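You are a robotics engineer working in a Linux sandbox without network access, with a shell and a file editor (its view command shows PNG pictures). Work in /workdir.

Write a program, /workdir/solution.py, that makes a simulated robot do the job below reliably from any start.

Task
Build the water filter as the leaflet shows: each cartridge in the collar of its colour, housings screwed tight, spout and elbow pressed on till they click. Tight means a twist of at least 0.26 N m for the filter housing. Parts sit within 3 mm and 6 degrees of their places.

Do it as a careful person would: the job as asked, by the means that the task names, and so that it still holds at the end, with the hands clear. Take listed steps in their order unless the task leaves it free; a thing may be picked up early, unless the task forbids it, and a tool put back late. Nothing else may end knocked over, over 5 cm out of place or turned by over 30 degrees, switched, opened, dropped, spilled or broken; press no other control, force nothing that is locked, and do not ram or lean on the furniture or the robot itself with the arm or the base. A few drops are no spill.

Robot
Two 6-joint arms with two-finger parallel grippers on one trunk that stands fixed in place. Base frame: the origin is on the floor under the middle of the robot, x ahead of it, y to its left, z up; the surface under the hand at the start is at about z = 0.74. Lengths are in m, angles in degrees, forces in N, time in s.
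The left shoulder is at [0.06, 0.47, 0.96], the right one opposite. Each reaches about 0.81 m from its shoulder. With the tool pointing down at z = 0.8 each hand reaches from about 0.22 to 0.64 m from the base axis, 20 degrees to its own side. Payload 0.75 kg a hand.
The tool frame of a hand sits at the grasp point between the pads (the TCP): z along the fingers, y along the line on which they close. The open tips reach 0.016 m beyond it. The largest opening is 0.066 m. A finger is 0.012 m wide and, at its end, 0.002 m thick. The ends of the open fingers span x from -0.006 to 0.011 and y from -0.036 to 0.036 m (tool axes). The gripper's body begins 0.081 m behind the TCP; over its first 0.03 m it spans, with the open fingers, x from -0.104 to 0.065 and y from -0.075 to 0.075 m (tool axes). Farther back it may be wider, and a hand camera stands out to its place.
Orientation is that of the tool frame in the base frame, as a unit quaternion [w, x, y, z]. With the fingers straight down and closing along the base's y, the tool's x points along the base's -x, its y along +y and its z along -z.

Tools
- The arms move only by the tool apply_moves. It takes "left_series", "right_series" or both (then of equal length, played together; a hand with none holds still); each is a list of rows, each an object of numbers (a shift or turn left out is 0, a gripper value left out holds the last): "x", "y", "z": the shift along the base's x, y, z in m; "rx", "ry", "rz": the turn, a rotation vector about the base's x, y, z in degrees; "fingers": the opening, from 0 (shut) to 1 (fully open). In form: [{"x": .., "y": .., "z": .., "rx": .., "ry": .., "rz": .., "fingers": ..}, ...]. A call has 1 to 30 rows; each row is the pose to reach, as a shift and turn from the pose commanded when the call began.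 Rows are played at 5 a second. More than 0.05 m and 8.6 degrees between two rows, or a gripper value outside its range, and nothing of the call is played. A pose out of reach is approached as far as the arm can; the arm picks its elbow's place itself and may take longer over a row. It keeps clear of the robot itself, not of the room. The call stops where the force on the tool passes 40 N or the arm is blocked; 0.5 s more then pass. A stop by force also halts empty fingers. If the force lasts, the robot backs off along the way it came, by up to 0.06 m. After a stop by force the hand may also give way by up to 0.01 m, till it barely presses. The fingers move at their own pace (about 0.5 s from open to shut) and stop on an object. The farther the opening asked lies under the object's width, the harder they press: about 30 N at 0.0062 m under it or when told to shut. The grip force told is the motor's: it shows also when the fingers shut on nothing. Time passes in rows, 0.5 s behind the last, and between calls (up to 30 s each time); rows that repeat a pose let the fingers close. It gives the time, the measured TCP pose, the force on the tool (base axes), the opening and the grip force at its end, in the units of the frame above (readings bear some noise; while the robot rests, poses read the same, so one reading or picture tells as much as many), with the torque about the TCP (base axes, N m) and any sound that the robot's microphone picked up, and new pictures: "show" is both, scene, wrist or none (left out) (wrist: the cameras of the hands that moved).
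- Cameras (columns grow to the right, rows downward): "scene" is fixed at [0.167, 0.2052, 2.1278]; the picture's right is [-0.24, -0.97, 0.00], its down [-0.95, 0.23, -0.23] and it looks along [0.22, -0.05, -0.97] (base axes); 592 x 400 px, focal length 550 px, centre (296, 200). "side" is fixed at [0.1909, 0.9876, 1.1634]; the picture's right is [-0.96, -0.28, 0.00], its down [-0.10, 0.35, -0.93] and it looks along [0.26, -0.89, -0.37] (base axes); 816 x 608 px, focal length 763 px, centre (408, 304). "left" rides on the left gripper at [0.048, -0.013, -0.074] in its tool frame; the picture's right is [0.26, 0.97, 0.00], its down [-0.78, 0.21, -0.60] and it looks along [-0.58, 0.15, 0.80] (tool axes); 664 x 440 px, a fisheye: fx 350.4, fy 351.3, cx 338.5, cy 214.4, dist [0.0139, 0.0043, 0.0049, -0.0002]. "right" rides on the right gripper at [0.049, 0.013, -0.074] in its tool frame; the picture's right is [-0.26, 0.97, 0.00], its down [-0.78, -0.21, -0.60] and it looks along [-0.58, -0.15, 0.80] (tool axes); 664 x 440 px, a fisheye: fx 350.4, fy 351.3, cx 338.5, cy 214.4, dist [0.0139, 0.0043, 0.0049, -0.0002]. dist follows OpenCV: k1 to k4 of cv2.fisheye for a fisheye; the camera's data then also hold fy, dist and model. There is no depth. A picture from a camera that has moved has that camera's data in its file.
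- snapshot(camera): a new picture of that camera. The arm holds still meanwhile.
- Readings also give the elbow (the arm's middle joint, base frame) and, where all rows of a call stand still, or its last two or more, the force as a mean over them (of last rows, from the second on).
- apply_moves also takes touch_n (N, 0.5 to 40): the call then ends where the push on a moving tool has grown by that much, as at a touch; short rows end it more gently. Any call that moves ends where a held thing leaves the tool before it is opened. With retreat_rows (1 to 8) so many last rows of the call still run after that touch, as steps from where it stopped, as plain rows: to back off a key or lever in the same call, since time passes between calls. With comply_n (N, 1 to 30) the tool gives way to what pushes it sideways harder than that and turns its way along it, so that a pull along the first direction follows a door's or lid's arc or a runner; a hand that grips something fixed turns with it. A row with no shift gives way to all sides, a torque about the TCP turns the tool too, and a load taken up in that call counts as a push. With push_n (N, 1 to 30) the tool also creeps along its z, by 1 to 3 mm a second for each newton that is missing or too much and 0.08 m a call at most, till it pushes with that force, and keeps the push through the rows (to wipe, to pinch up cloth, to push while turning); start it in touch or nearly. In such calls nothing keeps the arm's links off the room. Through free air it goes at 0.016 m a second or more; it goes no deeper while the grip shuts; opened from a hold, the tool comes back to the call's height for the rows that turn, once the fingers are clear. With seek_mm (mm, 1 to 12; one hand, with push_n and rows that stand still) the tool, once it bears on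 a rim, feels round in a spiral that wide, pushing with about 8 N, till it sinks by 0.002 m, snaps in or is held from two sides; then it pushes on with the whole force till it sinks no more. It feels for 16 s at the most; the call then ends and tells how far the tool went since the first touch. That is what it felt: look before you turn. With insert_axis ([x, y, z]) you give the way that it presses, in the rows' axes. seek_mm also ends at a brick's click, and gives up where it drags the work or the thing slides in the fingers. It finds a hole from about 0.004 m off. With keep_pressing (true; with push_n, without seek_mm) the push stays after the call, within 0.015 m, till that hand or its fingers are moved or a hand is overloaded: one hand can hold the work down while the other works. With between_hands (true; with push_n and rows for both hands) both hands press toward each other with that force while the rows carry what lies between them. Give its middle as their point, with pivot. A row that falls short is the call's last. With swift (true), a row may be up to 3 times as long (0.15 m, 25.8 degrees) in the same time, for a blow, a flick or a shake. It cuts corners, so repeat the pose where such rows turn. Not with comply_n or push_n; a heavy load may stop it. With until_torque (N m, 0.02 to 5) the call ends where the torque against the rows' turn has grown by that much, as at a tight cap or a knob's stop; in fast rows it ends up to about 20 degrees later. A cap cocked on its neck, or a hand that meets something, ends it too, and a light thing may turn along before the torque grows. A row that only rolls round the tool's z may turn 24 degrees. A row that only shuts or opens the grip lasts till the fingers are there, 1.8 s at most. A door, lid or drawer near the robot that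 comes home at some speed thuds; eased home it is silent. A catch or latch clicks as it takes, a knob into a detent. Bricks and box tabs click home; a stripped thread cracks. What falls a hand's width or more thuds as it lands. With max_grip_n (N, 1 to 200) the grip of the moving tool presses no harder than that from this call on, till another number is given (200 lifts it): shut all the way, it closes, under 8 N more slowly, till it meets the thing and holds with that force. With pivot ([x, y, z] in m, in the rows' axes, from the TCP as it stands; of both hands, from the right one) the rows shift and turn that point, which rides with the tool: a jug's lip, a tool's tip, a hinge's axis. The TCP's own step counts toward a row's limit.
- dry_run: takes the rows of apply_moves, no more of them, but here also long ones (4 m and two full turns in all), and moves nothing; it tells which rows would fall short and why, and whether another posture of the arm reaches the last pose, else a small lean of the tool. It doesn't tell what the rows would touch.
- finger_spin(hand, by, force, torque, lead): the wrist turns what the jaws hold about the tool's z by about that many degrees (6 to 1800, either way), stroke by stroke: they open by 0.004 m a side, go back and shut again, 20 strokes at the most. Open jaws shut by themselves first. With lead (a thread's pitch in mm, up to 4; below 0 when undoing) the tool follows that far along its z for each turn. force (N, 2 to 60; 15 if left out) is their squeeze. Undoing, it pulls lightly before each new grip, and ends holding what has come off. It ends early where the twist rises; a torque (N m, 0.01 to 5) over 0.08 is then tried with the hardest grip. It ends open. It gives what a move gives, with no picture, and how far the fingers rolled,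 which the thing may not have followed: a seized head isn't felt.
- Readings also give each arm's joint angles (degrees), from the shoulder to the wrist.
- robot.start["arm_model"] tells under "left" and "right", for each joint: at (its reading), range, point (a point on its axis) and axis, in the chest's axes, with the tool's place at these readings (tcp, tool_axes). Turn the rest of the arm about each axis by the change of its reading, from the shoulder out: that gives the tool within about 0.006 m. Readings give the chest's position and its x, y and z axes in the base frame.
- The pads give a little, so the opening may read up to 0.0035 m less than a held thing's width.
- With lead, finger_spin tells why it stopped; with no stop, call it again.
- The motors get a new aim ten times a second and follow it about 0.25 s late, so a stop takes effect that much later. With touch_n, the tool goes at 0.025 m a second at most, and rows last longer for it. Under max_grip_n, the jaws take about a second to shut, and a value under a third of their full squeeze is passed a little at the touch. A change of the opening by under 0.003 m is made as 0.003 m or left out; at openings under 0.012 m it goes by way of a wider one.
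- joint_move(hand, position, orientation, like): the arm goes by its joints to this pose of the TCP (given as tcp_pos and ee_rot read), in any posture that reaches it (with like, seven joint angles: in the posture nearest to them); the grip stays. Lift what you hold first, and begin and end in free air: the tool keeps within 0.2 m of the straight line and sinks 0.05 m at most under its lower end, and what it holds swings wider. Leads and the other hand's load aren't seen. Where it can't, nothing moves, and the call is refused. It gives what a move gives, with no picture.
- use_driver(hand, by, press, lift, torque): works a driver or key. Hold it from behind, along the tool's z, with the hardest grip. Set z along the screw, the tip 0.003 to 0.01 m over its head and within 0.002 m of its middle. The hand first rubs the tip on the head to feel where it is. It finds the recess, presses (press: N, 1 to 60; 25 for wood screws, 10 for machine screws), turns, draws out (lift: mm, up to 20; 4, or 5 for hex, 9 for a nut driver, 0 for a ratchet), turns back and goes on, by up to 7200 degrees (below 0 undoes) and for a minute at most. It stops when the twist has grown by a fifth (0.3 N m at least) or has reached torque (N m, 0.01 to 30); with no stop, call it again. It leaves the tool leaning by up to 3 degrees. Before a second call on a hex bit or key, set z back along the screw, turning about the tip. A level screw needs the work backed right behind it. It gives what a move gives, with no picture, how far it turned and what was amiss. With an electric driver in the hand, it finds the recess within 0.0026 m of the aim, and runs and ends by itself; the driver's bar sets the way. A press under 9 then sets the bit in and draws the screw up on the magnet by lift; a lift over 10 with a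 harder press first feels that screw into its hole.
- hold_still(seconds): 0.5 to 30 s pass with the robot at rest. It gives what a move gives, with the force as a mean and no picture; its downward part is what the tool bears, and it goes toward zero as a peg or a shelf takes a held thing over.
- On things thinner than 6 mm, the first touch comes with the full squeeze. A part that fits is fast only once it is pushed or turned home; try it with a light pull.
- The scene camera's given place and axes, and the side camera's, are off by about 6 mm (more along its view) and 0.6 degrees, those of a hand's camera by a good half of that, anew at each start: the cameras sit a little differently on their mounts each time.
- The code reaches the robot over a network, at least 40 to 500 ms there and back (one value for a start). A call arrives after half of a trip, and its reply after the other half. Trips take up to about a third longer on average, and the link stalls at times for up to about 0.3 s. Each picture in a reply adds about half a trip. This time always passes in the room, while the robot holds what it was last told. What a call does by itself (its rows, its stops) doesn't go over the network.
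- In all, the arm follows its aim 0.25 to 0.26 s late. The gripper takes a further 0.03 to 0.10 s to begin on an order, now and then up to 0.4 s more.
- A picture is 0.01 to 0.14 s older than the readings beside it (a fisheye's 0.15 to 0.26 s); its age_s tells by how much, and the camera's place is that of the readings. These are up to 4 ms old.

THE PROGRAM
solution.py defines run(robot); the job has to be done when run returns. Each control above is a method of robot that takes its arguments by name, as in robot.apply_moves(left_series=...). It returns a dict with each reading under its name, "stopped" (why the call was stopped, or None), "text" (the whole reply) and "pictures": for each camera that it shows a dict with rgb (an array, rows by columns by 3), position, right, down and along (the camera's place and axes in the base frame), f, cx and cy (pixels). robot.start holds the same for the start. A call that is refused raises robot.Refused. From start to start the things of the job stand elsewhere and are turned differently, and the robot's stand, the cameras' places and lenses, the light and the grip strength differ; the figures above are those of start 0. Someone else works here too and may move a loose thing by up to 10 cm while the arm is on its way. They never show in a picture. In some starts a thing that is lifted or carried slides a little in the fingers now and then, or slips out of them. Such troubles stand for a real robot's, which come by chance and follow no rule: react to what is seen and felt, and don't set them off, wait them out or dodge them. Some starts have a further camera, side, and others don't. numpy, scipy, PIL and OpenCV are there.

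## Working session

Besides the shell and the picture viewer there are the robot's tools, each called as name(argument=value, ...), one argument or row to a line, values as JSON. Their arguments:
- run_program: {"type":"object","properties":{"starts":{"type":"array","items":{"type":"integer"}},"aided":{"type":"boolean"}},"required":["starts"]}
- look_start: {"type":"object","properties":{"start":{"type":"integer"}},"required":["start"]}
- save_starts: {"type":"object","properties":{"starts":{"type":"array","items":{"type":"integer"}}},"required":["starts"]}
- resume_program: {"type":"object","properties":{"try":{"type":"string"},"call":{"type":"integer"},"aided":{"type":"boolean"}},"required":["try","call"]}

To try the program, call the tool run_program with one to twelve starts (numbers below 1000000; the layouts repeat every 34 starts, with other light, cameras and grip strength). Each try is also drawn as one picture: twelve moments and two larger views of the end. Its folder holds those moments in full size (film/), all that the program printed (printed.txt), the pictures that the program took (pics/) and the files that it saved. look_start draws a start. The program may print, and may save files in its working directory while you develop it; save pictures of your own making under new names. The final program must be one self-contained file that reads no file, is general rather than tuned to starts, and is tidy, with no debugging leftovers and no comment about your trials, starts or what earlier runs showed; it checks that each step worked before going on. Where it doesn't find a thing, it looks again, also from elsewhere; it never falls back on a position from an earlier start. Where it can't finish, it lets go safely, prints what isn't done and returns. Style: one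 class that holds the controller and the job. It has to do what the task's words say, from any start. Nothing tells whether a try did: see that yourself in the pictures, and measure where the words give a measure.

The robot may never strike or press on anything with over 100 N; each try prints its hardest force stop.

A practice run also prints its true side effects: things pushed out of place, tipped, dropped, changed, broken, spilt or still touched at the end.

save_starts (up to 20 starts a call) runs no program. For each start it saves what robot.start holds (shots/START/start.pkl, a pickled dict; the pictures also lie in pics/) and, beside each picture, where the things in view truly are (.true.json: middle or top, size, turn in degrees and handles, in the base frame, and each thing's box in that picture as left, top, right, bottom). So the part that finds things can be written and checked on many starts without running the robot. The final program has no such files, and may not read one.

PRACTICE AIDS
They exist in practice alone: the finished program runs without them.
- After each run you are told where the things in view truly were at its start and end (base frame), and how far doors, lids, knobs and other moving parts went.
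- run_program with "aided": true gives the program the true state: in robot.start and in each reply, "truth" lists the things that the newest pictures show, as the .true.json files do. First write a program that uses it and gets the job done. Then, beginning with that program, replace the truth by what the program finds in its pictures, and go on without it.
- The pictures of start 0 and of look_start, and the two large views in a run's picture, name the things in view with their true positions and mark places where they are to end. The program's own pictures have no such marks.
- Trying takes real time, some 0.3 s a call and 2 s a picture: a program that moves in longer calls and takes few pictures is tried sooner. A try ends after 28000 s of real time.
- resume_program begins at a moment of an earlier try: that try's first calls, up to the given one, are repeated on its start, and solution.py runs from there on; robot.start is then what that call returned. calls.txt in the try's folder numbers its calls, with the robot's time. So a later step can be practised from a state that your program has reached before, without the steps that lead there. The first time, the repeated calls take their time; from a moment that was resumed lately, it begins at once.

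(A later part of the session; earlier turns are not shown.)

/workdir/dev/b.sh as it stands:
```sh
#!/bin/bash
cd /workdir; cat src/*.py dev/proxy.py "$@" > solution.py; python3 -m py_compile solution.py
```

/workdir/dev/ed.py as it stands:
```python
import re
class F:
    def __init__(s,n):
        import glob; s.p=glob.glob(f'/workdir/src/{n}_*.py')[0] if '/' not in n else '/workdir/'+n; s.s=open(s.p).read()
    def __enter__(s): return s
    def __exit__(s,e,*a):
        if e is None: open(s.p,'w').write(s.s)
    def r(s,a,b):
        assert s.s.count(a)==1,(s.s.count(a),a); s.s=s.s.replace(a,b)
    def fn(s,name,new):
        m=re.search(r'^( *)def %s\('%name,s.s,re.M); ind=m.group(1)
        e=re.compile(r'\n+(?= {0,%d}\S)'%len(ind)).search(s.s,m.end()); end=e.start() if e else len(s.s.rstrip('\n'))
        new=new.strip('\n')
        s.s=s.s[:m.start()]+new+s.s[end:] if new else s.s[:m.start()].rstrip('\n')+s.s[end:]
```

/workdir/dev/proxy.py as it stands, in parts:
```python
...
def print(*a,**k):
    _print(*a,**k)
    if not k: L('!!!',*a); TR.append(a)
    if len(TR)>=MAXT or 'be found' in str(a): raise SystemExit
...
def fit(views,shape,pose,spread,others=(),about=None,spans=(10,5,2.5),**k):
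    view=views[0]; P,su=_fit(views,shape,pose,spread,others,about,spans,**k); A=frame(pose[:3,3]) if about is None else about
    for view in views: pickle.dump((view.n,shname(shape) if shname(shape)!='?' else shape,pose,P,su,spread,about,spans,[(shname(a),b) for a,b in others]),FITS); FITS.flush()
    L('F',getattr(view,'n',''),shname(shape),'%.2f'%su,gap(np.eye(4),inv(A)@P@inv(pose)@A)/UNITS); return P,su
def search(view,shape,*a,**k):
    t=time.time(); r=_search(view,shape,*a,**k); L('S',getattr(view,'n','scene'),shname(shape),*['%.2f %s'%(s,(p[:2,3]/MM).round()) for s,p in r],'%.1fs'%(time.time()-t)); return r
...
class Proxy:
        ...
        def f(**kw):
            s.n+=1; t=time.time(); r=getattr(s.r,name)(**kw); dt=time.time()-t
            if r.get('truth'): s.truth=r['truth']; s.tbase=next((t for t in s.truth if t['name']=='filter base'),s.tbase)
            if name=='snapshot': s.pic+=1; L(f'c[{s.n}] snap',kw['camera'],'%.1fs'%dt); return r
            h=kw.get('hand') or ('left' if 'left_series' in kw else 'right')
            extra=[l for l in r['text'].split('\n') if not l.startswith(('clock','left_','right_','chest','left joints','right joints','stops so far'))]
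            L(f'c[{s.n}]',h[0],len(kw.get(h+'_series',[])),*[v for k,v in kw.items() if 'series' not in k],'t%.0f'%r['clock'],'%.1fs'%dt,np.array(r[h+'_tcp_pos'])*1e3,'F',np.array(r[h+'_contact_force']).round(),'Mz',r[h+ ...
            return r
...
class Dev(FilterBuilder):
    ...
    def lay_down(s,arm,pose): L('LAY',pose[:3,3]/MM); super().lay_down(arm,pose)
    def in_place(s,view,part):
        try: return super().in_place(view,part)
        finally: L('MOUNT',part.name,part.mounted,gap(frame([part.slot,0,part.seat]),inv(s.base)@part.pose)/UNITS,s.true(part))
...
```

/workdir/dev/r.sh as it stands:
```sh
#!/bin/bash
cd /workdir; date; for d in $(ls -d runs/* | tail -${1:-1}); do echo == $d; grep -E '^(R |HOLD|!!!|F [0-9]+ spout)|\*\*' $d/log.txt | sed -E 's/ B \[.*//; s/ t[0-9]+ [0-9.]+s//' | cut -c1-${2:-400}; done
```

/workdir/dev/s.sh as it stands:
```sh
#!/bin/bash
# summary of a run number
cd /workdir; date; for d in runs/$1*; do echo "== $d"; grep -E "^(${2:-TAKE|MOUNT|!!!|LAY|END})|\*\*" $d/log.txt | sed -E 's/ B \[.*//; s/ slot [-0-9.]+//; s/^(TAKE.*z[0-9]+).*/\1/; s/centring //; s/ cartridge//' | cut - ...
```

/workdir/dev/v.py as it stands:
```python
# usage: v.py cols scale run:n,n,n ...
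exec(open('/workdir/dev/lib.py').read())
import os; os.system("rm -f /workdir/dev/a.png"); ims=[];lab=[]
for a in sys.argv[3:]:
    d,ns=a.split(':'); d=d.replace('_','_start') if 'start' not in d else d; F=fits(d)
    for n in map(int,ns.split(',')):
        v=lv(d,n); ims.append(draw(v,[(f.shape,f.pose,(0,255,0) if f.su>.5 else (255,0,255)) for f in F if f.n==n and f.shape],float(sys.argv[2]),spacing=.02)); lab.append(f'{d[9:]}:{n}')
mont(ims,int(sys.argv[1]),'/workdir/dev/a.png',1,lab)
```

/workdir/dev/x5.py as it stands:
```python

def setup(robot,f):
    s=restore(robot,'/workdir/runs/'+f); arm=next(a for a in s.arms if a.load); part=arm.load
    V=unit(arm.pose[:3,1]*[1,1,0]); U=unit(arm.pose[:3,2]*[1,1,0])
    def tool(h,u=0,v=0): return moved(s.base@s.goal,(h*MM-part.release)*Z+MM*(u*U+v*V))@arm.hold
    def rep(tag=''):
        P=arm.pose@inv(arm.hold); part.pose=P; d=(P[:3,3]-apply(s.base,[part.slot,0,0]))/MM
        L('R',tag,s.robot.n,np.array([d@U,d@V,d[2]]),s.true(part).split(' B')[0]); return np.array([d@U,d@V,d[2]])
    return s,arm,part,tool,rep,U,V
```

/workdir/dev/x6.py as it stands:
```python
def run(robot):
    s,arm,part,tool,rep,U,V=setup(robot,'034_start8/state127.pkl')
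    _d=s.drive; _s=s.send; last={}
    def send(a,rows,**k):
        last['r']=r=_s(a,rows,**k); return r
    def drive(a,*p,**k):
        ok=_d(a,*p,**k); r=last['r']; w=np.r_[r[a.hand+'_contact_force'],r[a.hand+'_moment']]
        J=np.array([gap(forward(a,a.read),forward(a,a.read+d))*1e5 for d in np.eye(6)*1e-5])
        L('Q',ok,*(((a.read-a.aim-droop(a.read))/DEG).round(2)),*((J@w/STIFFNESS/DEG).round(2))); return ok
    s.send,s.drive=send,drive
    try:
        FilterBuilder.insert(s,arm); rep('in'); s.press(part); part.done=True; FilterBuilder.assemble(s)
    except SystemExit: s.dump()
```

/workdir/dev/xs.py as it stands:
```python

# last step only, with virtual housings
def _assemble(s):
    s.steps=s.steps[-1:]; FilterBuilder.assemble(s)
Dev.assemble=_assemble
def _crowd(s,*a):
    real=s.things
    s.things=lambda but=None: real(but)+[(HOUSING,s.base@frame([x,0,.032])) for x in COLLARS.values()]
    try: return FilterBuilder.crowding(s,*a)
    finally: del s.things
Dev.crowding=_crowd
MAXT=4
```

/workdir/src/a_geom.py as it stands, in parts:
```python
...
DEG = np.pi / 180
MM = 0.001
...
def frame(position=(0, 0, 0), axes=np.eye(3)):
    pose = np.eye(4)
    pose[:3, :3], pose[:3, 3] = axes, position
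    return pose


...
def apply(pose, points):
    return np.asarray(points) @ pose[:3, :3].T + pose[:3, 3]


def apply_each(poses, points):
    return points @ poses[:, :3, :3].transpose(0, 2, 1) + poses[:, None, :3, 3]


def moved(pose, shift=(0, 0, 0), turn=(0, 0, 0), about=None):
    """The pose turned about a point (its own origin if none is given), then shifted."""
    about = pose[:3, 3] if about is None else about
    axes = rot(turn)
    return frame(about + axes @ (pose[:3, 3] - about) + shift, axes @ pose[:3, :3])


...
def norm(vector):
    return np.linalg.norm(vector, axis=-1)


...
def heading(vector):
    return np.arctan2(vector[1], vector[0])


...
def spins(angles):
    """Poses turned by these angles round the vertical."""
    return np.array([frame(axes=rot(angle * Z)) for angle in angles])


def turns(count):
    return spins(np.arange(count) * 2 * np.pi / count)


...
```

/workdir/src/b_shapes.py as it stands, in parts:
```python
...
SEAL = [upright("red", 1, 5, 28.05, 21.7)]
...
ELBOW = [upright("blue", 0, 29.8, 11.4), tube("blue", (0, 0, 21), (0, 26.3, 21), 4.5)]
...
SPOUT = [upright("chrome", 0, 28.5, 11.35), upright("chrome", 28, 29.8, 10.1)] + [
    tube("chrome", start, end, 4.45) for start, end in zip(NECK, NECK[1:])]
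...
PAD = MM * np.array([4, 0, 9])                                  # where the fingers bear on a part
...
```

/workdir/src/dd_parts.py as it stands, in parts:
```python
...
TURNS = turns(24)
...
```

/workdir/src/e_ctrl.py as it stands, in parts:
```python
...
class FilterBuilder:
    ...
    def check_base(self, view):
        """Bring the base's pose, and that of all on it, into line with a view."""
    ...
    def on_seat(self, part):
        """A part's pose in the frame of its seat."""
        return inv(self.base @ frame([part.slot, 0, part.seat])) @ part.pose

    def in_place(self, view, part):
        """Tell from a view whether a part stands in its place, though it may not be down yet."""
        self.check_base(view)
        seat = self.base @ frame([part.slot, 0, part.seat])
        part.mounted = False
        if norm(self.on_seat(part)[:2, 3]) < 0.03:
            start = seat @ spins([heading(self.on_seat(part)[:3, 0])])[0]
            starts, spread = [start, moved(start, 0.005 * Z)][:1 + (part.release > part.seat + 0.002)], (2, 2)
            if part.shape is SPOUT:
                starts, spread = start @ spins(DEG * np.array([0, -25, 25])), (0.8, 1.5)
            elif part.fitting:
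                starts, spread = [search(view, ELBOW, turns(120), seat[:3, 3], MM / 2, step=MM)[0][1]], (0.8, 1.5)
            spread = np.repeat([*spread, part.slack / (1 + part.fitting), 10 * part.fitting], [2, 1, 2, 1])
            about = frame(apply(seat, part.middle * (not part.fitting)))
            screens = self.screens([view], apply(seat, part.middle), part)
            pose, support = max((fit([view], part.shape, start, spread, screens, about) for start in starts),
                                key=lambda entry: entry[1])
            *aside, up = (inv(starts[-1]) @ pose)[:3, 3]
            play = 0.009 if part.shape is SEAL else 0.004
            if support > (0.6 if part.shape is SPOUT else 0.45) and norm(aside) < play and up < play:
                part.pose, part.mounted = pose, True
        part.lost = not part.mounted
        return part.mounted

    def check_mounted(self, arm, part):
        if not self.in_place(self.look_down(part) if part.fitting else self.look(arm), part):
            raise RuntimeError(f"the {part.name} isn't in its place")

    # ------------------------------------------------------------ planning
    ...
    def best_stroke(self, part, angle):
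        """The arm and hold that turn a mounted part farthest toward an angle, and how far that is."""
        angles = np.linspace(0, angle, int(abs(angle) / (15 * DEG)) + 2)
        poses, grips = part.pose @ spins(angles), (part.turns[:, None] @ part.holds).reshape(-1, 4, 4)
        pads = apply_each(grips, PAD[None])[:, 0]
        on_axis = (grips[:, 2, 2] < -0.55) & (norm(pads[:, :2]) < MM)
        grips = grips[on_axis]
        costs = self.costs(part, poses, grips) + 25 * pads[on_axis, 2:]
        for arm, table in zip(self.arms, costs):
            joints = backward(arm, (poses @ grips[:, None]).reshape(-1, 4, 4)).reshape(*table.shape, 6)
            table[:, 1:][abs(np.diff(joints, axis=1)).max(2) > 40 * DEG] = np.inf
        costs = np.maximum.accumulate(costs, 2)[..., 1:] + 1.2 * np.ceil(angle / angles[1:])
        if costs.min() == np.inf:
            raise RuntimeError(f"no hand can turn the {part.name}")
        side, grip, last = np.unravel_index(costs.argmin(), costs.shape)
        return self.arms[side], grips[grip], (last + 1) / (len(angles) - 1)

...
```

resume_program(
  try="034_start8",
  call=127,
  aided=true,
)

```text
start 8: the program crashed; ended at 430 s after 72 calls; force stops 0; side effects: none; picture: runs/038_start8/film.png
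truly, at the start (base frame, m): filter base middle [0.424, 0.171, 0.763], turned -94.0 degrees; housing seal middle [0.369, 0.461, 0.743], turned -23.0 degrees; sediment cartridge middle [0.581, 0.402, 0.795], turned -95.0 degrees; centring ring middle [0.319, 0.061, 0.746], turned 20.0 degrees; housing seal middle [0.544, 0.298, 0.743], turned 140.0 degrees; carbon cartridge middle [0.651, 0.429, 0.795], turned -163.0 degrees; centring ring middle [0.346, -0.138, 0.746], turned 17.0 degrees; housing seal middle [0.312, 0.138, 0.743], turned -82.0 degrees; resin cartridge middle [0.543, 0.213, 0.795], turned -71.0 degrees; centring ring middle [0.308, -0.019, 0.746], turned 82.0 degrees; filter housing middle [0.557, 0.125, 0.798], turned 67.0 degrees; filter housing middle [0.538, 0.017, 0.798], turned 5.0 degrees; filter housing middle [0.596, -0.108, 0.798], turned -177.0 degrees; inlet elbow middle [0.633, 0.275, 0.755], turned 109.0 degrees; swivel spout middle [0.514, -0.117, 0.749], turned 67.0 degrees; knurled clamp nut middle [0.393, -0.235, 0.753], turned -90.0 degrees
truly, at the end (base frame, m): filter base middle [0.424, 0.17, 0.763], turned -94.0 degrees; housing seal middle [0.369, 0.461, 0.743], turned -23.0 degrees; sediment cartridge middle [0.581, 0.402, 0.795], turned -95.0 degrees; centring ring middle [0.319, 0.061, 0.746], turned 20.0 degrees; housing seal middle [0.544, 0.298, 0.743], turned 140.0 degrees; carbon cartridge middle [0.651, 0.429, 0.795], turned -163.0 degrees; centring ring middle [0.346, -0.138, 0.746], turned 17.0 degrees; housing seal middle [0.312, 0.138, 0.743], turned -82.0 degrees; resin cartridge middle [0.543, 0.213, 0.795], turned -71.0 degrees; centring ring middle [0.308, -0.019, 0.746], turned 82.0 degrees; filter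 housing middle [0.557, 0.125, 0.798], turned 67.0 degrees; filter housing middle [0.538, 0.017, 0.798], turned 5.0 degrees; filter housing middle [0.596, -0.108, 0.798], turned -177.0 degrees; inlet elbow middle [0.633, 0.275, 0.755], turned 109.0 degrees; swivel spout middle [0.404, 0.005, 0.848], turned -27.0 degrees; spout holder middle [0.448, -0.066, 0.751], turned -90.0 degrees
Traceback (most recent call last):
  File "solution.py", line 1658, in run
    FilterBuilder.insert(s,arm); rep('in'); s.press(part); part.done=True; FilterBuilder.assemble(s)
                                            ~~~~~~~^^^^^^
  File "solution.py", line 1602, in press
    def press(s,p): s.dump(); super().press(p)
                              ~~~~~~~~~~~~~^^^
  File "solution.py", line 1466, in press
    self.check_mounted(arm, part)
    ~~~~~~~~~~~~~~~~~~^^^^^^^^^^^
  File "solution.py", line 1121, in check_mounted
    raise RuntimeError(f"the {part.name} isn't in its place")
RuntimeError: the spout isn't in its place
```

```bash
cd /workdir; dev/s.sh 038 'TAKE|HOLD|MOUNT|R |!!!|LAY|END|STATE' 330 | sed 's/stopped in row.*//'; grep '^Q False' runs/038*/log.txt; python3 - <<'E'
import numpy as np,glob
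A=np.array([[float(x) for x in l.split()[2:]] for l in open(glob.glob('/workdir/runs/038*/log.txt')[0]) if l.startswith('Q True')])
for j in range(6):
    k=np.polyfit(A[:,6+j],A[:,j],1); print(j,k.round(2),A[:,j].std().round(2),(A[:,j]-np.polyval(k,A[:,6+j])).std().round(2))
E
```

```text
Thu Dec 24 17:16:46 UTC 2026
== runs/038_start8
HOLD spout tilt 0.3 true [19.9 -7.7] foot 56 yaw 64 tilt 1 err [-3.4 -4.5 3. ]
c[136] l 3 6 4 [0, 0, -1] t326 10.2s [392.5 23.3 800.2] F [-0. -1. 2.] Mz 0.0 w22.1/33 ** the left tool went since the first touch: [-0.0002, 0.0007, -0.0066] 
HOLD spout tilt 11.9 true [29.1 4. ] foot 37 yaw 67 tilt 11 err [-2.2 -5.1 2.3]
R in 137 [1.9 0. 42. ] true [29.1 4. ] foot 37 yaw 67 tilt 11 err [-2.7 -7.6 3.5]
STATE 137 real 33
c[140] l 2 t331 2.3s [389.1 26.8 787.9] F [-1. 1. 16.] Mz 0.06 w22.1/33 ** heard: snap
MOUNT spout True [-0.2 0.8 3.3 -0.6 0.4 66.2] true [23. -8.4] foot 30 yaw 67 tilt 0 err [-0.7 0.2 3.4]
TAKE spout left tilt 43 z75
MOUNT spout True [0.2 -1. 3.7 -1.4 -0.1 66.4] true [24. -8.4] foot 30 yaw 67 tilt 0 err [-2.4 -1.1 4.2]
TAKE spout left tilt 43 z75
MOUNT spout True [0.3 -0.9 1.8 -0.7 0.3 66. ] true [23. -8.4] foot 30 yaw 67 tilt 0 err [-0.4 -1.5 1.9]
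TAKE spout left tilt 43 z75
MOUNT spout False [-1.2 2.4 2.1 -0.1 -0. 0. ] true [23. -8.4] foot 30 yaw 67 tilt 0 err [-24.2 -13.6 2.1]
Q False 0.0 -0.53 -0.23 0.0 -0.08 0.0 -0.1 -0.29 -0.18 0.03 -0.01 -0.03
0 [0.6  0.05] 0.28 0.26
1 [ 1.01 -0.36] 0.83 0.52
2 [ 0.76 -0.04] 0.64 0.47
3 [0.97 0.22] 0.9 0.83
4 [-0.07  0.14] 0.41 0.41
5 [ 1.94 -0.42] 0.86 0.85
```

```bash
cd /workdir; awk '/^c\[136\]/,/^c\[166\]/' runs/038_start8/log.txt | grep -vE '^(Q|S |STATE)' | sed -E 's/ t[0-9]+ [0-9.]+s//; s/ B \[.*//' | cut -c1-110; cat dev/p1.py
```

```text
c[136] l 3 6 4 [0, 0, -1] [392.5 23.3 800.2] F [-0. -1. 2.] Mz 0.0 w22.1/33 ** the left tool went since the fi
c[137] snap left 2.6s
F 137 spout 0.64 [-0. -0.7 -1. 0.5 -14.8 0.8]
F 137 ? 0.00 [0. 0. 0. 0. 0. 0.]
HOLD spout tilt 11.9 true [29.1 4. ] foot 37 yaw 67 tilt 11 err [-2.2 -5.1 2.3]
R in 137 [1.9 0. 42. ] true [29.1 4. ] foot 37 yaw 67 tilt 11 err [-2.7 -7.6 3.5]
c[138] l 12 [390.2 26.6 792. ] F [-1. 1. 7.] Mz -0.04 w22.1/34
c[139] l 2 [389.4 27.1 789.1] F [1. -3. 11.] Mz -0.04 w22.1/33
c[140] l 2 [389.1 26.8 787.9] F [-1. 1. 16.] Mz 0.06 w22.1/33 ** heard: snap
c[141] l 2 [389.1 27.1 788.1] F [1. -4. 3.] Mz 0.06 w22.1/32
c[142] l 1 200 [389.4 27.1 788.4] F [2. -0. -0.] Mz -0.09 w34.0/0
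c[143] l 5 [355.3 49.8 820.3] F [4. -6. -8.] Mz -0.08 w34.0/0
c[144] l 21 [417.9 23.2 996.1] F [-8. 10. -3.] Mz 0.07 w66.0/0
c[145] snap left 2.1s
F 145 ? 0.97 [-2.9 0.1 -0.1 -0. -0. -0.2]
F 145 spout 1.12 [0.8 0.1 2.6 0.1 0.5 6.2]
F 145 spout 1.07 [0.5 0.3 2.5 0.5 0.5 31.2]
F 145 spout 1.13 [0.8 0.2 3.3 -0. 0.7 -18.8]
MOUNT spout True [-0.2 0.8 3.3 -0.6 0.4 66.2] true [23. -8.4] foot 30 yaw 67 tilt 0 err [-0.7 0.2 3.4]
TAKE spout left slot 0.143 tilt 43 z75 [-47. 40. -1. -54. 17. 68.]
c[146] l 30 [401. 59.2 967.9] F [0. -1. 3.] Mz -0.04 w66.0/0
c[147] l 4 [400.6 62. 896.6] F [0. -1. 4.] Mz -0.08 w66.0/0
c[148] snap left 2.0s
F 148 ? 0.00 [0. 0. 0. 0. 0. 0.]
c[149] l 1 200 [400.4 62.7 896. ] F [-1. 1. 1.] Mz -0.01 w34.0/0
c[150] l 5 [415.1 30.6 860.3] F [-3. 5. 3.] Mz -0.03 w34.0/0
c[151] l 1 [413.1 29.8 858.6] F [-5. 6. 2.] Mz 0.04 w34.0/0
c[152] l 1 [412.3 29.2 858.9] F [-2. 3. 2.] Mz -0.08 w34.0/0
c[153] l 1 [412.2 29.2 858.9] F [-2. 2. 3.] Mz -0.08 w34.0/0
c[154] l 3 [409.5 31.5 856. ] F [-3. 4. 1.] Mz -0.1 w34.0/0
c[155] l 1 [412.6 29.9 859.1] F [-3. 5. 1.] Mz -0.07 w34.0/0
go 6 [0.5 -0.6 -0.2 0.1 -0.1 -0.2]
c[156] l 1 200 [411.4 28.6 859. ] F [-4. 5. 1.] Mz -0.07 w8.5/33
TOOK w8.5 true [24. -8.4] foot 30 yaw 67 tilt 0 err [-1.7 0.2 3.4]
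c[157] l 12 [417.6 27.9 852.9] F [-10. 8. 2.] Mz 0.25 w8.5/33
c[158] l 2 [417.9 27.6 852.7] F [8. -4. 12.] Mz -0.1 w8.5/33
c[159] l 2 [417.7 27.6 852.9] F [1. 1. 3.] Mz -0.03 w8.5/33
c[160] l 1 200 [413.1 25.6 852.8] F [-8. 7. 1.] Mz 0.11 w34.3/0
c[161] l 5 [441.1 53.1 891.2] F [0. -1. -5.] Mz 0.02 w34.3/0
c[162] l 22 [407.9 50.6 993.5] F [8. -10. 2.] Mz 0.09 w66.0/0
c[163] snap left 2.4s
F 163 ? 0.99 [1.8 0. -0.1 -0. 0. 0.1]
F 163 spout 0.57 [-1.1 -0.1 -0.7 2.2 -0.5 2.1]
F 163 spout 0.47 [0.1 1.3 -1.4 2. -1.4 20. ]
F 163 spout 1.03 [-1. -0.2 3.7 -0.3 1.3 40.3]
MOUNT spout True [0.2 -1. 3.7 -1.4 -0.1 66.4] true [24. -8.4] foot 30 yaw 67 tilt 0 err [-2.4 -1.1 4.2]
TAKE spout left slot 0.143 tilt 43 z75 [-46. 40. -1. -58. 18. 71.]
c[164] l 30 [400.1 60.9 968.1] F [0. -1. 4.] Mz -0.03 w66.0/0
c[165] l 4 [399.6 64.3 895.6] F [1. -1. 4.] Mz -0.04 w66.0/0
c[166] snap left 1.8s
exec(open('/workdir/dev/lib.py').read())
import os
NM={'seal':'housing seal','centring ring':'centring ring','housing':'filter housing','elbow':'inlet elbow','yellow cartridge':'sediment cartridge','black cartridge':'carbon cartridge','orange cartridge':'resin cartridge','spout':'swivel spout'}
def tilt(T): return int(round(np.arccos(-T[2,2].clip(-1,1))/DEG))*(1 if T[2,0]<=1e-6 else -1)
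class Sim(FilterBuilder):
    def __init__(s,n,face):
        s.arms=[SimpleNamespace(hand=h,errors=np.zeros(15),load=None,hold=None) for h in SIDES]; s.active=s.arms[0]
        s.steps=leaflet(); s.parts=sum(s.steps,[]); T=things(n); s.base=tp([t for t in T if t['name']=='filter base'][0]); s.out=[]
        s.robot=SimpleNamespace(Refused=KeyError); s.failed=[]
        for p in s.parts:
            t=next((t for t in T if t['name']==NM[p.name]),None)
            if t is None: p.pose=s.base@frame([p.slot,0,p.seat]); p.lost=False; p.done=p.mounted=True; p.pose[2,3]-=1; s.out.append('MISSING '+p.name); continue
            T.remove(t); p.lost=False
            p.pose=tp(t) if p.shape is not SPOUT else frame([*t['centre'][:2],TABLE],rot((t['yaw']+180*(face==0))*DEG*Z))@p.rests[72*face]
        pl=[p.pose[:2,3] for p in s.parts if p.shape is not SPOUT]; s.bounds=np.min(pl,0)-.025,np.max(pl,0)+.025
        taken=np.zeros(ROOM.shape[:3],bool)
        for t in T:
            if t['name']!='filter base' and max(t['size'])<.2: taken|=(abs((ROOM-t['centre'])@rot(t['yaw']*DEG*Z))<np.array(t['size'])/2).all(-1)
        c=taken*np.exp((TABLE-ROOM[...,2])/.07); s.danger=np.pad(.6*maximum_filter(c,3)+.4*maximum_filter(c,5),1)
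    def take(s,arm,part,hold):
        c=s.costs(part,part.pose[None],hold[None])[int(arm is s.arms[1]),0,0]
        s.out.append(f'{part.name[:2]}:{arm.hand[0]}{tilt(part.pose@hold)}'+(f'({c:.1f})' if c>2 else '')); arm.load=part; arm.hold=hold; s.active=arm
    def lay_down(s,arm,pose): arm.load.early_moves=0; arm.load.pose=pose; arm.load=None; s.out[-1]+='>LAY'
    def insert(s,arm):
        p=arm.load; c=s.goal_costs(p,arm.hold[None])[int(arm is s.arms[1]),0]; p.pose=s.base@s.goals(p)[c.argmin()]; p.pose[2,3]+=p.seat-p.release; p.mounted=True; arm.load=None
        if c.min()>2+2*(p.shape is SEAL): s.out[-1]+=f'>({c.min():.1f})'
        if p.fitting: s.out[-1]+=f'@{STUB_YAWS[c.argmin()]/DEG:.0f},t{tilt(arm.hold)},z{apply(arm.hold,PAD)[2]/MM:.0f}'
    def look(s,a): pass
    def bed(s,p): pass
    def check_mounted(s,*a): pass
    def screw(s,p): a,h,sh=s.best_stroke(p,-STROKE); s.active=a; s.out[-1]+=f'~{a.hand[0]}{tilt(h)}/{sh*STROKE/DEG:.0f}'
    def press(s,p):
        for k in range(5):
            y=wrap(heading((inv(s.base)@p.pose)[:3,0])-np.pi/2)+np.pi/2+.01
            if abs(y)<.1: return
            a,h,sh=s.best_stroke(p,-y); s.take(a,p,h); a.load=None; s.out[-1]='~'+s.out[-1][3:]+f'z{apply(h,PAD)[2]/MM:.0f}'; p.pose=p.pose@spins([-y*sh])[0]
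            if sh==1: return
if __name__=='__main__':
  for n in map(int,sys.argv[1:]):
    t0=time.time(); s=Sim(n%34,n//34)
    try: s.assemble()
    except RuntimeError as e: s.out.append(str(e))
    print(n,'%.0fs'%(time.time()-t0),*(s.out if 'ALL' in os.environ else s.out[next((i for i,o in enumerate(s.out) if o[:2] in('sp','el')),-1):]),flush=True)
```

```bash
cd /workdir; n=$(grep -E '^F [0-9]+ spout' runs/038_start8/log.txt | awk '{print $2}' | uniq | tail -4 | paste -sd,); echo $n; grep -E '^F [0-9]+ spout' runs/038_start8/log.txt | tail -3; python3 dev/v.py 2 1 038_8:$(echo $n | cut -d, -f1,4)
```

```text
145,163,177,199
F 199 spout 0.47 [-0.6 -0.4 -0.6 2.1 -0.6 2.2]
F 199 spout 0.47 [-0.6 -0.3 -0.3 -1.1 1.1 23.5]
F 199 spout 0.47 [-0.7 -0.5 0.2 1.1 0.2 -19.4]
```

View /workdir/dev/a.png

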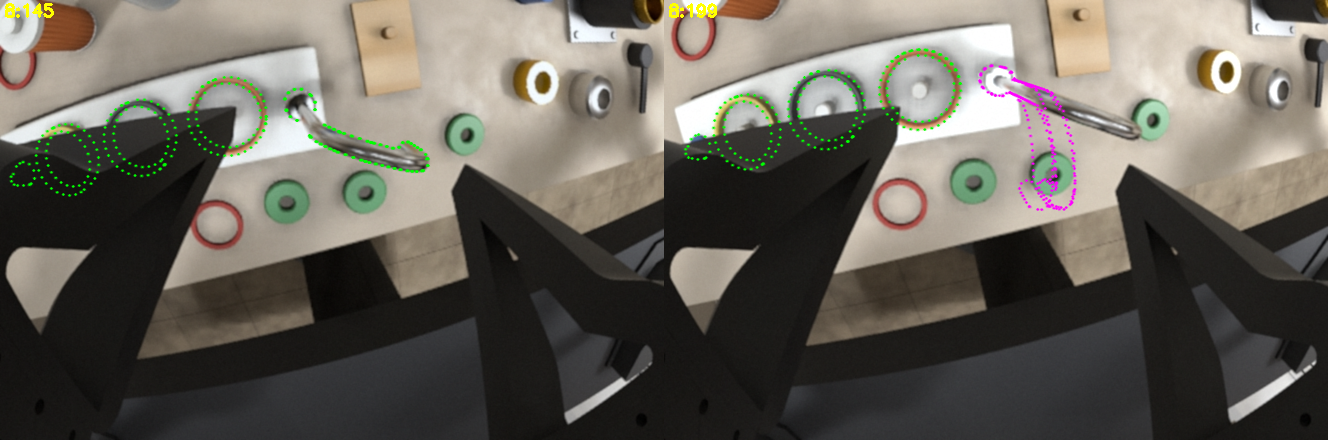

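```bash
cd /workdir/dev; python3 - <<'E'
from ed import F
with F('e') as f:
    f.r('''        pads = apply_each(grips, PAD[None])[:, 0]
        on_axis = (grips[:, 2, 2] < -0.55) & (norm(pads[:, :2]) < MM)
        grips = grips[on_axis]
        costs = self.costs(part, poses, grips) + 25 * pads[on_axis, 2:]
''','''        grips = grips[grips[:, 2, 3] < 0.035 if part.fitting else grips[:, 2, 2] < -0.55]
        costs = self.costs(part, poses, grips)
''')
    f.fn('in_place','''
    def in_place(self, view, part):
        """Tell from a view whether a part stands in its place, though it may not be down yet."""
        self.check_base(view)
        seat = self.base @ frame([part.slot, 0, part.seat])
        start = seat @ spins([heading(self.on_seat(part)[:3, 0])])[0]
        starts = [start, moved(start, 0.005 * Z)][:1 + (part.release > part.seat + 0.002)]
        spread = np.repeat((0.8, 1, 2, 10) if part.fitting else (2, 2, part.slack, 0), [2, 1, 2, 1])
        if part.shape is SPOUT:
            starts = start @ spins(DEG * np.array([0, 30, -30, 60, -60, 90, -90, 120, 150]))
        elif part.shape is ELBOW:
            starts = [search(view, ELBOW, turns(120), seat[:3, 3], MM / 2, step=MM)[0][1]]
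        elif part.middle[2] > 0.03:
            starts += [moved(starts[-1], 0.003 * way, 6 * DEG * np.cross(Z, way)) for way in TURNS[::3, :3, 0]]
        about = frame(apply(seat, part.middle * (not part.fitting)))
        screens = self.screens([view], apply(seat, part.middle), part)
        best, part.lost = 0.6 if part.shape is SPOUT else 0.45, True
        for number, start in enumerate(starts if norm(self.on_seat(part)[:2, 3]) < 0.03 else ()):
            pose, support = fit([view], part.shape, start, spread, screens, about)
            if support > best + 0.2 * (start[2, 2] < 0.998):
                part.pose, part.lost, best = pose, False, support
            if best > 0.8 and number:
                break
        *aside, up = self.on_seat(part)[:3, 3] - min(part.release - part.seat, 0.005) * Z
        play = 0.009 if part.shape is SEAL else 0.004
        part.mounted = not part.lost and norm(aside) < play and up < play
        return part.mounted
''')
E
cd ..; sed -i 's/    s.send,s.drive=send,drive/    pass/; s/except SystemExit: s.dump()/except (SystemExit,RuntimeError) as e: L("!!!",e); s.dump()/' dev/x6.py; dev/b.sh dev/xs.py dev/x5.py dev/x6.py
```

```text
(no output)
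```

resume_program(
  try="034_start8",
  call=127,
  aided=true,
)

```text
start 8: the program ran to its end; ended at 438 s after 87 calls; force stops 1, the hardest at 41 N; side effects: none; picture: runs/039_start8/film.png
truly, at the start (base frame, m): filter base middle [0.424, 0.171, 0.763], turned -94.0 degrees; housing seal middle [0.369, 0.461, 0.743], turned -23.0 degrees; sediment cartridge middle [0.581, 0.402, 0.795], turned -95.0 degrees; centring ring middle [0.319, 0.061, 0.746], turned 20.0 degrees; housing seal middle [0.544, 0.298, 0.743], turned 140.0 degrees; carbon cartridge middle [0.651, 0.429, 0.795], turned -163.0 degrees; centring ring middle [0.346, -0.138, 0.746], turned 17.0 degrees; housing seal middle [0.312, 0.138, 0.743], turned -82.0 degrees; resin cartridge middle [0.543, 0.213, 0.795], turned -71.0 degrees; centring ring middle [0.308, -0.019, 0.746], turned 82.0 degrees; filter housing middle [0.557, 0.125, 0.798], turned 67.0 degrees; filter housing middle [0.538, 0.017, 0.798], turned 5.0 degrees; filter housing middle [0.596, -0.108, 0.798], turned -177.0 degrees; inlet elbow middle [0.633, 0.275, 0.755], turned 109.0 degrees; swivel spout middle [0.514, -0.117, 0.749], turned 67.0 degrees; knurled clamp nut middle [0.393, -0.235, 0.753], turned -90.0 degrees
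truly, at the end (base frame, m): filter base middle [0.364, 0.141, 0.765], turned -66.0 degrees; housing seal middle [0.369, 0.461, 0.743], turned -23.0 degrees; sediment cartridge middle [0.581, 0.402, 0.795], turned -95.0 degrees; centring ring middle [0.319, 0.061, 0.746], turned 20.0 degrees; housing seal middle [0.544, 0.298, 0.743], turned 140.0 degrees; carbon cartridge middle [0.651, 0.429, 0.795], turned -163.0 degrees; centring ring middle [0.346, -0.138, 0.746], turned 17.0 degrees; housing seal middle [0.293, 0.122, 0.747], turned -96.0 degrees; resin cartridge middle [0.543, 0.213, 0.795], turned -71.0 degrees; centring ring middle [0.308, -0.019, 0.746], turned 82.0 degrees; filter housing middle [0.557, 0.125, 0.798], turned 67.0 degrees; filter housing middle [0.538, 0.017, 0.798], turned 5.0 degrees; filter housing middle [0.596, -0.108, 0.798], turned -177.0 degrees; inlet elbow middle [0.633, 0.275, 0.755], turned 109.0 degrees; swivel spout middle [0.41, -0.008, 0.851], turned -36.0 degrees; spout holder middle [0.448, -0.066, 0.751], turned -90.0 degrees
```

```bash
cd /workdir; dev/s.sh 039 'TAKE|HOLD|MOUNT|R |!!!|LAY|END|STATE' 330 | sed 's/stopped in row.*//'
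```

```text
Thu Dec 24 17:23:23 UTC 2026
== runs/039_start8
HOLD spout tilt 0.8 true [19.9 -7.7] foot 57 yaw 64 tilt 0 err [-3.5 -4.2 2.6]
c[140] l 3 6 4 [0, 0, -1] t329 9.0s [392.4 23.2 800.1] F [-1. -0. 2.] Mz 0.0 w22.1/33 ** the left tool went since the first touch: [-0.0001, 0.0001, -0.0065] 
HOLD spout tilt 9.9 true [29.2 3. ] foot 36 yaw 66 tilt 10 err [-3.4 -5.6 3.1]
R in 141 [1.6 -0. 41.2] true [29.2 3. ] foot 36 yaw 66 tilt 10 err [-3.8 -8.1 3.9]
STATE 141 real 42
c[145] l 2 t336 2.2s [389.1 26.9 788.5] F [10. -9. 10.] Mz -0.4 w22.1/33 ** heard: snap
c[146] l 2 t337 1.9s [389.3 27.2 788.8] F [-2. 4. 1.] Mz 0.05 w22.1/33 ** heard: pop
c[147] l 1 200 t338 1.4s [389.5 27.8 788.4] F [-3. 5. 0.] Mz 0.0 w34.0/0 ** heard: snap
MOUNT spout True [-0.7 0.4 1.9 0.1 0.4 66. ] true [23. -8.4] foot 30 yaw 67 tilt 0 err [-0.7 -0.9 1.8]
TAKE spout left tilt -48 z21
c[158] l 11 t357 6.0s [391.1 24.7 794.5] F [4. -9. -7.] Mz 0.09 w21.8/33 ** heard: pop
c[161] l 2 t360 2.5s [390.7 24.5 793. ] F [3. -3. 14.] Mz -0.27 w21.8/33 ** heard: snap
MOUNT spout True [0.2 -0.1 1.5 -0.2 0.1 41.8] true [17.6 -17.8] foot 30 yaw 43 tilt 0 err [-1. -0.2 1.6]
TAKE spout left tilt -48 z21
c[183] l 7 t393 3.7s [385.3 20.2 797.9] F [6. -15. -8.] Mz -0.07 w22.1/33 ** heard: pop
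c[186] l 2 t396 1.9s [385.1 19.6 794.1] F [3. -8. 16.] Mz 0.01 w22.1/33 ** heard: snap
MOUNT spout True [0.1 -0.6 1.3 -0.5 -0.1 28. ] true [11.5 -22.2] foot 30 yaw 28 tilt 0 err [-0.1 0.5 1.5]
TAKE spout left tilt -48 z21
c[192] l 15 t410 5.9s [359.5 18.6 873.9] F [2. -0. -8.] Mz -0.11 w66.0/0 ** 
c[208] l 7 t429 4.4s [378.6 20.5 789.4] F [-2. 2. 0.] Mz -0.06 w0.0/26 ** 
MOUNT spout False [2.2 -2.9 0. -0.6 -0.1 0.3] true [11.8 -18.6] foot 31 yaw 30 tilt 3 err [-9.6 -8. -2.7]
!!! the spout isn't in its place
STATE 214 real 214
```

```bash
cd /workdir; awk '/^c\[141\]/,/^c\[213\]/' runs/039_start8/log.txt | grep -vE '^(Q|S |STATE|F )' | sed -E 's/ t[0-9]+ [0-9.]+s//; s/ B \[.*//' | cut -c1-190; ls runs/039_start8/film
```

```text
c[141] snap left 2.6s
HOLD spout tilt 9.9 true [29.2 3. ] foot 36 yaw 66 tilt 10 err [-3.4 -5.6 3.1]
R in 141 [1.6 -0. 41.2] true [29.2 3. ] foot 36 yaw 66 tilt 10 err [-3.8 -8.1 3.9]
c[142] l 12 [390.1 26.4 791.8] F [2. -1. 4.] Mz 0.01 w22.1/33
c[143] l 2 [390.3 26.3 790.7] F [-3. 4. 13.] Mz -0.04 w22.1/33
c[144] l 2 [389.8 26.4 789.3] F [3. -3. 11.] Mz 0.13 w22.1/33
c[145] l 2 [389.1 26.9 788.5] F [10. -9. 10.] Mz -0.4 w22.1/33 ** heard: snap
c[146] l 2 [389.3 27.2 788.8] F [-2. 4. 1.] Mz 0.05 w22.1/33 ** heard: pop
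c[147] l 1 200 [389.5 27.8 788.4] F [-3. 5. 0.] Mz 0.0 w34.0/0 ** heard: snap
c[148] l 5 [357.2 49.1 821.4] F [4. -6. -6.] Mz -0.07 w34.0/0
c[149] l 20 [415.9 23.9 996.3] F [-8. 10. -3.] Mz 0.11 w66.0/0
c[150] snap left 5.1s
MOUNT spout True [-0.7 0.4 1.9 0.1 0.4 66. ] true [23. -8.4] foot 30 yaw 67 tilt 0 err [-0.7 -0.9 1.8]
TAKE spout left slot 0.143 tilt -48 z21 [-66. 54. -10. 71. 42. 67.]
c[151] l 15 [355.7 19.2 826.6] F [-1. 1. 2.] Mz -0.02 w66.0/0
c[152] snap left 3.7s
c[153] l 1 200 [356.2 19.2 826. ] F [-0. 1. 3.] Mz -0.08 w34.0/0
c[154] l 5 [395. 20.2 797.5] F [-4. 8. 4.] Mz 0.11 w34.0/0
c[155] l 1 [395.4 19.1 796.5] F [-2. 6. 4.] Mz 0.1 w34.0/0
c[156] l 1 [395.5 18.2 796. ] F [-4. 8. 3.] Mz 0.09 w34.0/0
go 3 [0.8 -0.3 0.5 -0. 0.1 -0.2]
c[157] l 1 200 [395.3 16.9 795.9] F [-3. 3. 5.] Mz 0.01 w21.8/33
TOOK w21.8 true [22.1 -9.5] foot 30 yaw 67 tilt 0 err [0.2 0.2 1.8]
c[158] l 11 [391.1 24.7 794.5] F [4. -9. -7.] Mz 0.09 w21.8/33 ** heard: pop
c[159] l 2 [390.8 25.1 794. ] F [5. -6. 9.] Mz -0.07 w21.8/33
c[160] l 2 [390.9 24.9 793.8] F [-3. 4. 15.] Mz 0.02 w21.8/33
c[161] l 2 [390.7 24.5 793. ] F [3. -3. 14.] Mz -0.27 w21.8/33 ** heard: snap
c[162] l 2 [390.8 24.9 792.9] F [3. -5. 2.] Mz -0.34 w21.8/33
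c[163] l 1 200 [391.2 24.9 793.3] F [2. -2. 1.] Mz -0.07 w34.0/0
c[164] l 5 [362.3 48.1 827.4] F [4. -5. -6.] Mz 0.04 w34.0/0
c[165] l 18 [409.6 31.1 997. ] F [-9. 10. -2.] Mz 0.09 w66.0/0
c[166] snap left 3.3s
MOUNT spout True [0.2 -0.1 1.5 -0.2 0.1 41.8] true [17.6 -17.8] foot 30 yaw 43 tilt 0 err [-1. -0.2 1.6]
TAKE spout left slot 0.143 tilt -48 z21 [-65. 53. -7. 75. 38. 66.]
c[167] l 15 [354.1 26.2 827.1] F [-1. -0. 3.] Mz 0.06 w66.0/0
c[168] snap left 2.3s
c[169] l 1 200 [353.5 26.2 825.9] F [-1. -1. 2.] Mz 0.04 w34.0/0
c[170] l 5 [388.6 16.1 796.5] F [-4. 6. 4.] Mz 0.17 w34.0/0
c[171] l 1 [389.9 16. 795.4] F [-5. 6. 3.] Mz 0.04 w34.0/0
c[172] l 1 [391.1 15.7 795.3] F [-3. 1. 4.] Mz 0.05 w34.0/1
c[173] l 1 [391.7 15.7 795.5] F [-3. 0. 3.] Mz 0.12 w34.3/1
c[174] l 3 [389.7 15.9 795.4] F [-5. 5. 2.] Mz -0.02 w34.0/1
c[175] l 1 [390.3 16. 795.9] F [-4. 5. 3.] Mz -0.11 w34.0/1
c[176] l 1 [391.7 15.7 796. ] F [-4. 2. 2.] Mz -0.07 w34.3/1
c[177] l 1 [392.2 15.6 795.8] F [-4. 2. 3.] Mz 0.01 w34.3/1
c[178] l 3 [390.9 15.8 795.8] F [-2. 2. 2.] Mz 0.11 w34.0/1
c[179] l 1 [391.8 15.6 796. ] F [-1. -1. 2.] Mz -0.11 w34.0/1
c[180] l 1 [392.4 15.5 796.2] F [-2. -0. 3.] Mz -0.02 w34.0/2
c[181] l 1 [392.5 15.6 796.2] F [-2. -1. 4.] Mz 0.02 w34.3/2
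go 12 [0.5 -3.3 1.1 -0.3 -0.4 -0.5]
c[182] l 1 200 [390.6 12.5 796.5] F [-1. -4. 4.] Mz -0.01 w22.1/33
TOOK w22.1 true [16.5 -17. ] foot 30 yaw 43 tilt 0 err [0.1 -1.1 1.6]
c[183] l 7 [385.3 20.2 797.9] F [6. -15. -8.] Mz -0.07 w22.1/33 ** heard: pop
c[184] l 2 [385.6 19.8 795.4] F [-6. 3. 12.] Mz -0.16 w22.1/33
c[185] l 2 [385.7 19.5 795.2] F [-4. 3. 17.] Mz -0.02 w22.1/33
c[186] l 2 [385.1 19.6 794.1] F [3. -8. 16.] Mz 0.01 w22.1/33 ** heard: snap
c[187] l 2 [385.4 19.7 794.4] F [-3. 0. 4.] Mz -0.27 w22.1/33
c[188] l 1 200 [385.5 18.9 795.1] F [0. -3. 0.] Mz 0.1 w34.0/0
c[189] l 5 [355.3 41.8 827.4] F [4. -6. -6.] Mz -0.08 w34.0/0
c[190] l 17 [401.9 36.5 994.4] F [-6. 8. -2.] Mz 0.05 w66.0/0
c[191] snap left 2.1s
MOUNT spout True [0.1 -0.6 1.3 -0.5 -0.1 28. ] true [11.5 -22.2] foot 30 yaw 28 tilt 0 err [-0.1 0.5 1.5]
TAKE spout left slot 0.143 tilt -48 z21 [-66. 53. -8. 75. 38. 66.]
c[192] l 15 [359.5 18.6 873.9] F [2. -0. -8.] Mz -0.11 w66.0/0 ** stopped in row 15 (left hand): the force on the tool passed its limit at 41 N (the readings are from after the stop); the co
c[193] l 12 [348. 7.1 880.8] F [-0. 1. 2.] Mz 0.07 w66.0/0
c[194] snap left 2.0s
c[195] l 1 200 [347.4 7.4 879.8] F [1. -2. 2.] Mz 0.12 w34.0/0
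c[196] l 7 [379. 1.6 821. ] F [-4. 8. 4.] Mz -0.06 w34.0/0
c[197] l 1 [380.4 -0.4 818.6] F [-3. 9. 4.] Mz -0.02 w34.0/0
c[198] l 1 [381.4 -0.7 815.5] F [-2. 2. 4.] Mz 0.08 w34.0/1
c[199] l 1 [381.9 -0.3 814.2] F [-2. 7. 4.] Mz -0.01 w34.0/0
c[200] l 4 [379. 2.3 810.6] F [-3. 4. 6.] Mz 0.3 w34.7/3
c[201] l 1 [379. 2.1 810.4] F [-4. 8. 9.] Mz 0.35 w34.7/3
c[202] l 1 [379. 2. 810.3] F [-8. 9. 13.] Mz 0.5 w35.0/3
c[203] l 1 [379. 1.5 810. ] F [-12. 14. 18.] Mz 0.5 w35.4/4
c[204] l 3 [376.9 5.6 801.2] F [-3. 4. 2.] Mz 0.13 w34.0/0
c[205] l 1 [378.3 5.5 798.4] F [-4. 8. 4.] Mz 0.02 w34.0/0
c[206] l 1 [378.6 5.3 795. ] F [-4. 7. 4.] Mz 0.13 w34.0/0
go 11 [0.1 -1.1 0.6 -0.1 -0.2 -0.4]
c[207] l 1 200 [382.3 8.6 794.2] F [-5. 9. 5.] Mz 0.07 w21.4/33
TOOK w21.4 true [12.7 -17.6] foot 31 yaw 30 tilt 3 err [-1.3 -4. -1.5]
c[208] l 7 [378.6 20.5 789.4] F [-2. 2. 0.] Mz -0.06 w0.0/26 ** stopped in row 7 (left hand): the held thing left the tool; the commanded pose is now the measured one
c[209] l 2 [377.5 18.7 782.5] F [-5. 9. 8.] Mz -0.01 w0.0/26
c[210] l 2 [376.1 11.4 789.8] F [-1. -1. -6.] Mz 0.02 w0.0/26
c[211] l 1 200 [367.3 1.5 795.3] F [-4. -3. -4.] Mz 0.14 w33.7/0
c[212] l 5 [348.9 32.3 827.7] F [4. -6. -6.] Mz -0.07 w34.0/0
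c[213] l 18 [391.7 28. 996.5] F [-7. 9. -3.] Mz 0.05 w66.0/0
00_308s.png
01_329s.png
02_329s.png
03_349s.png
04_369s.png
05_369s.png
06_388s.png
07_388s.png
08_410s.png
09_432s.png
10_432s.png
11_438s.png
```

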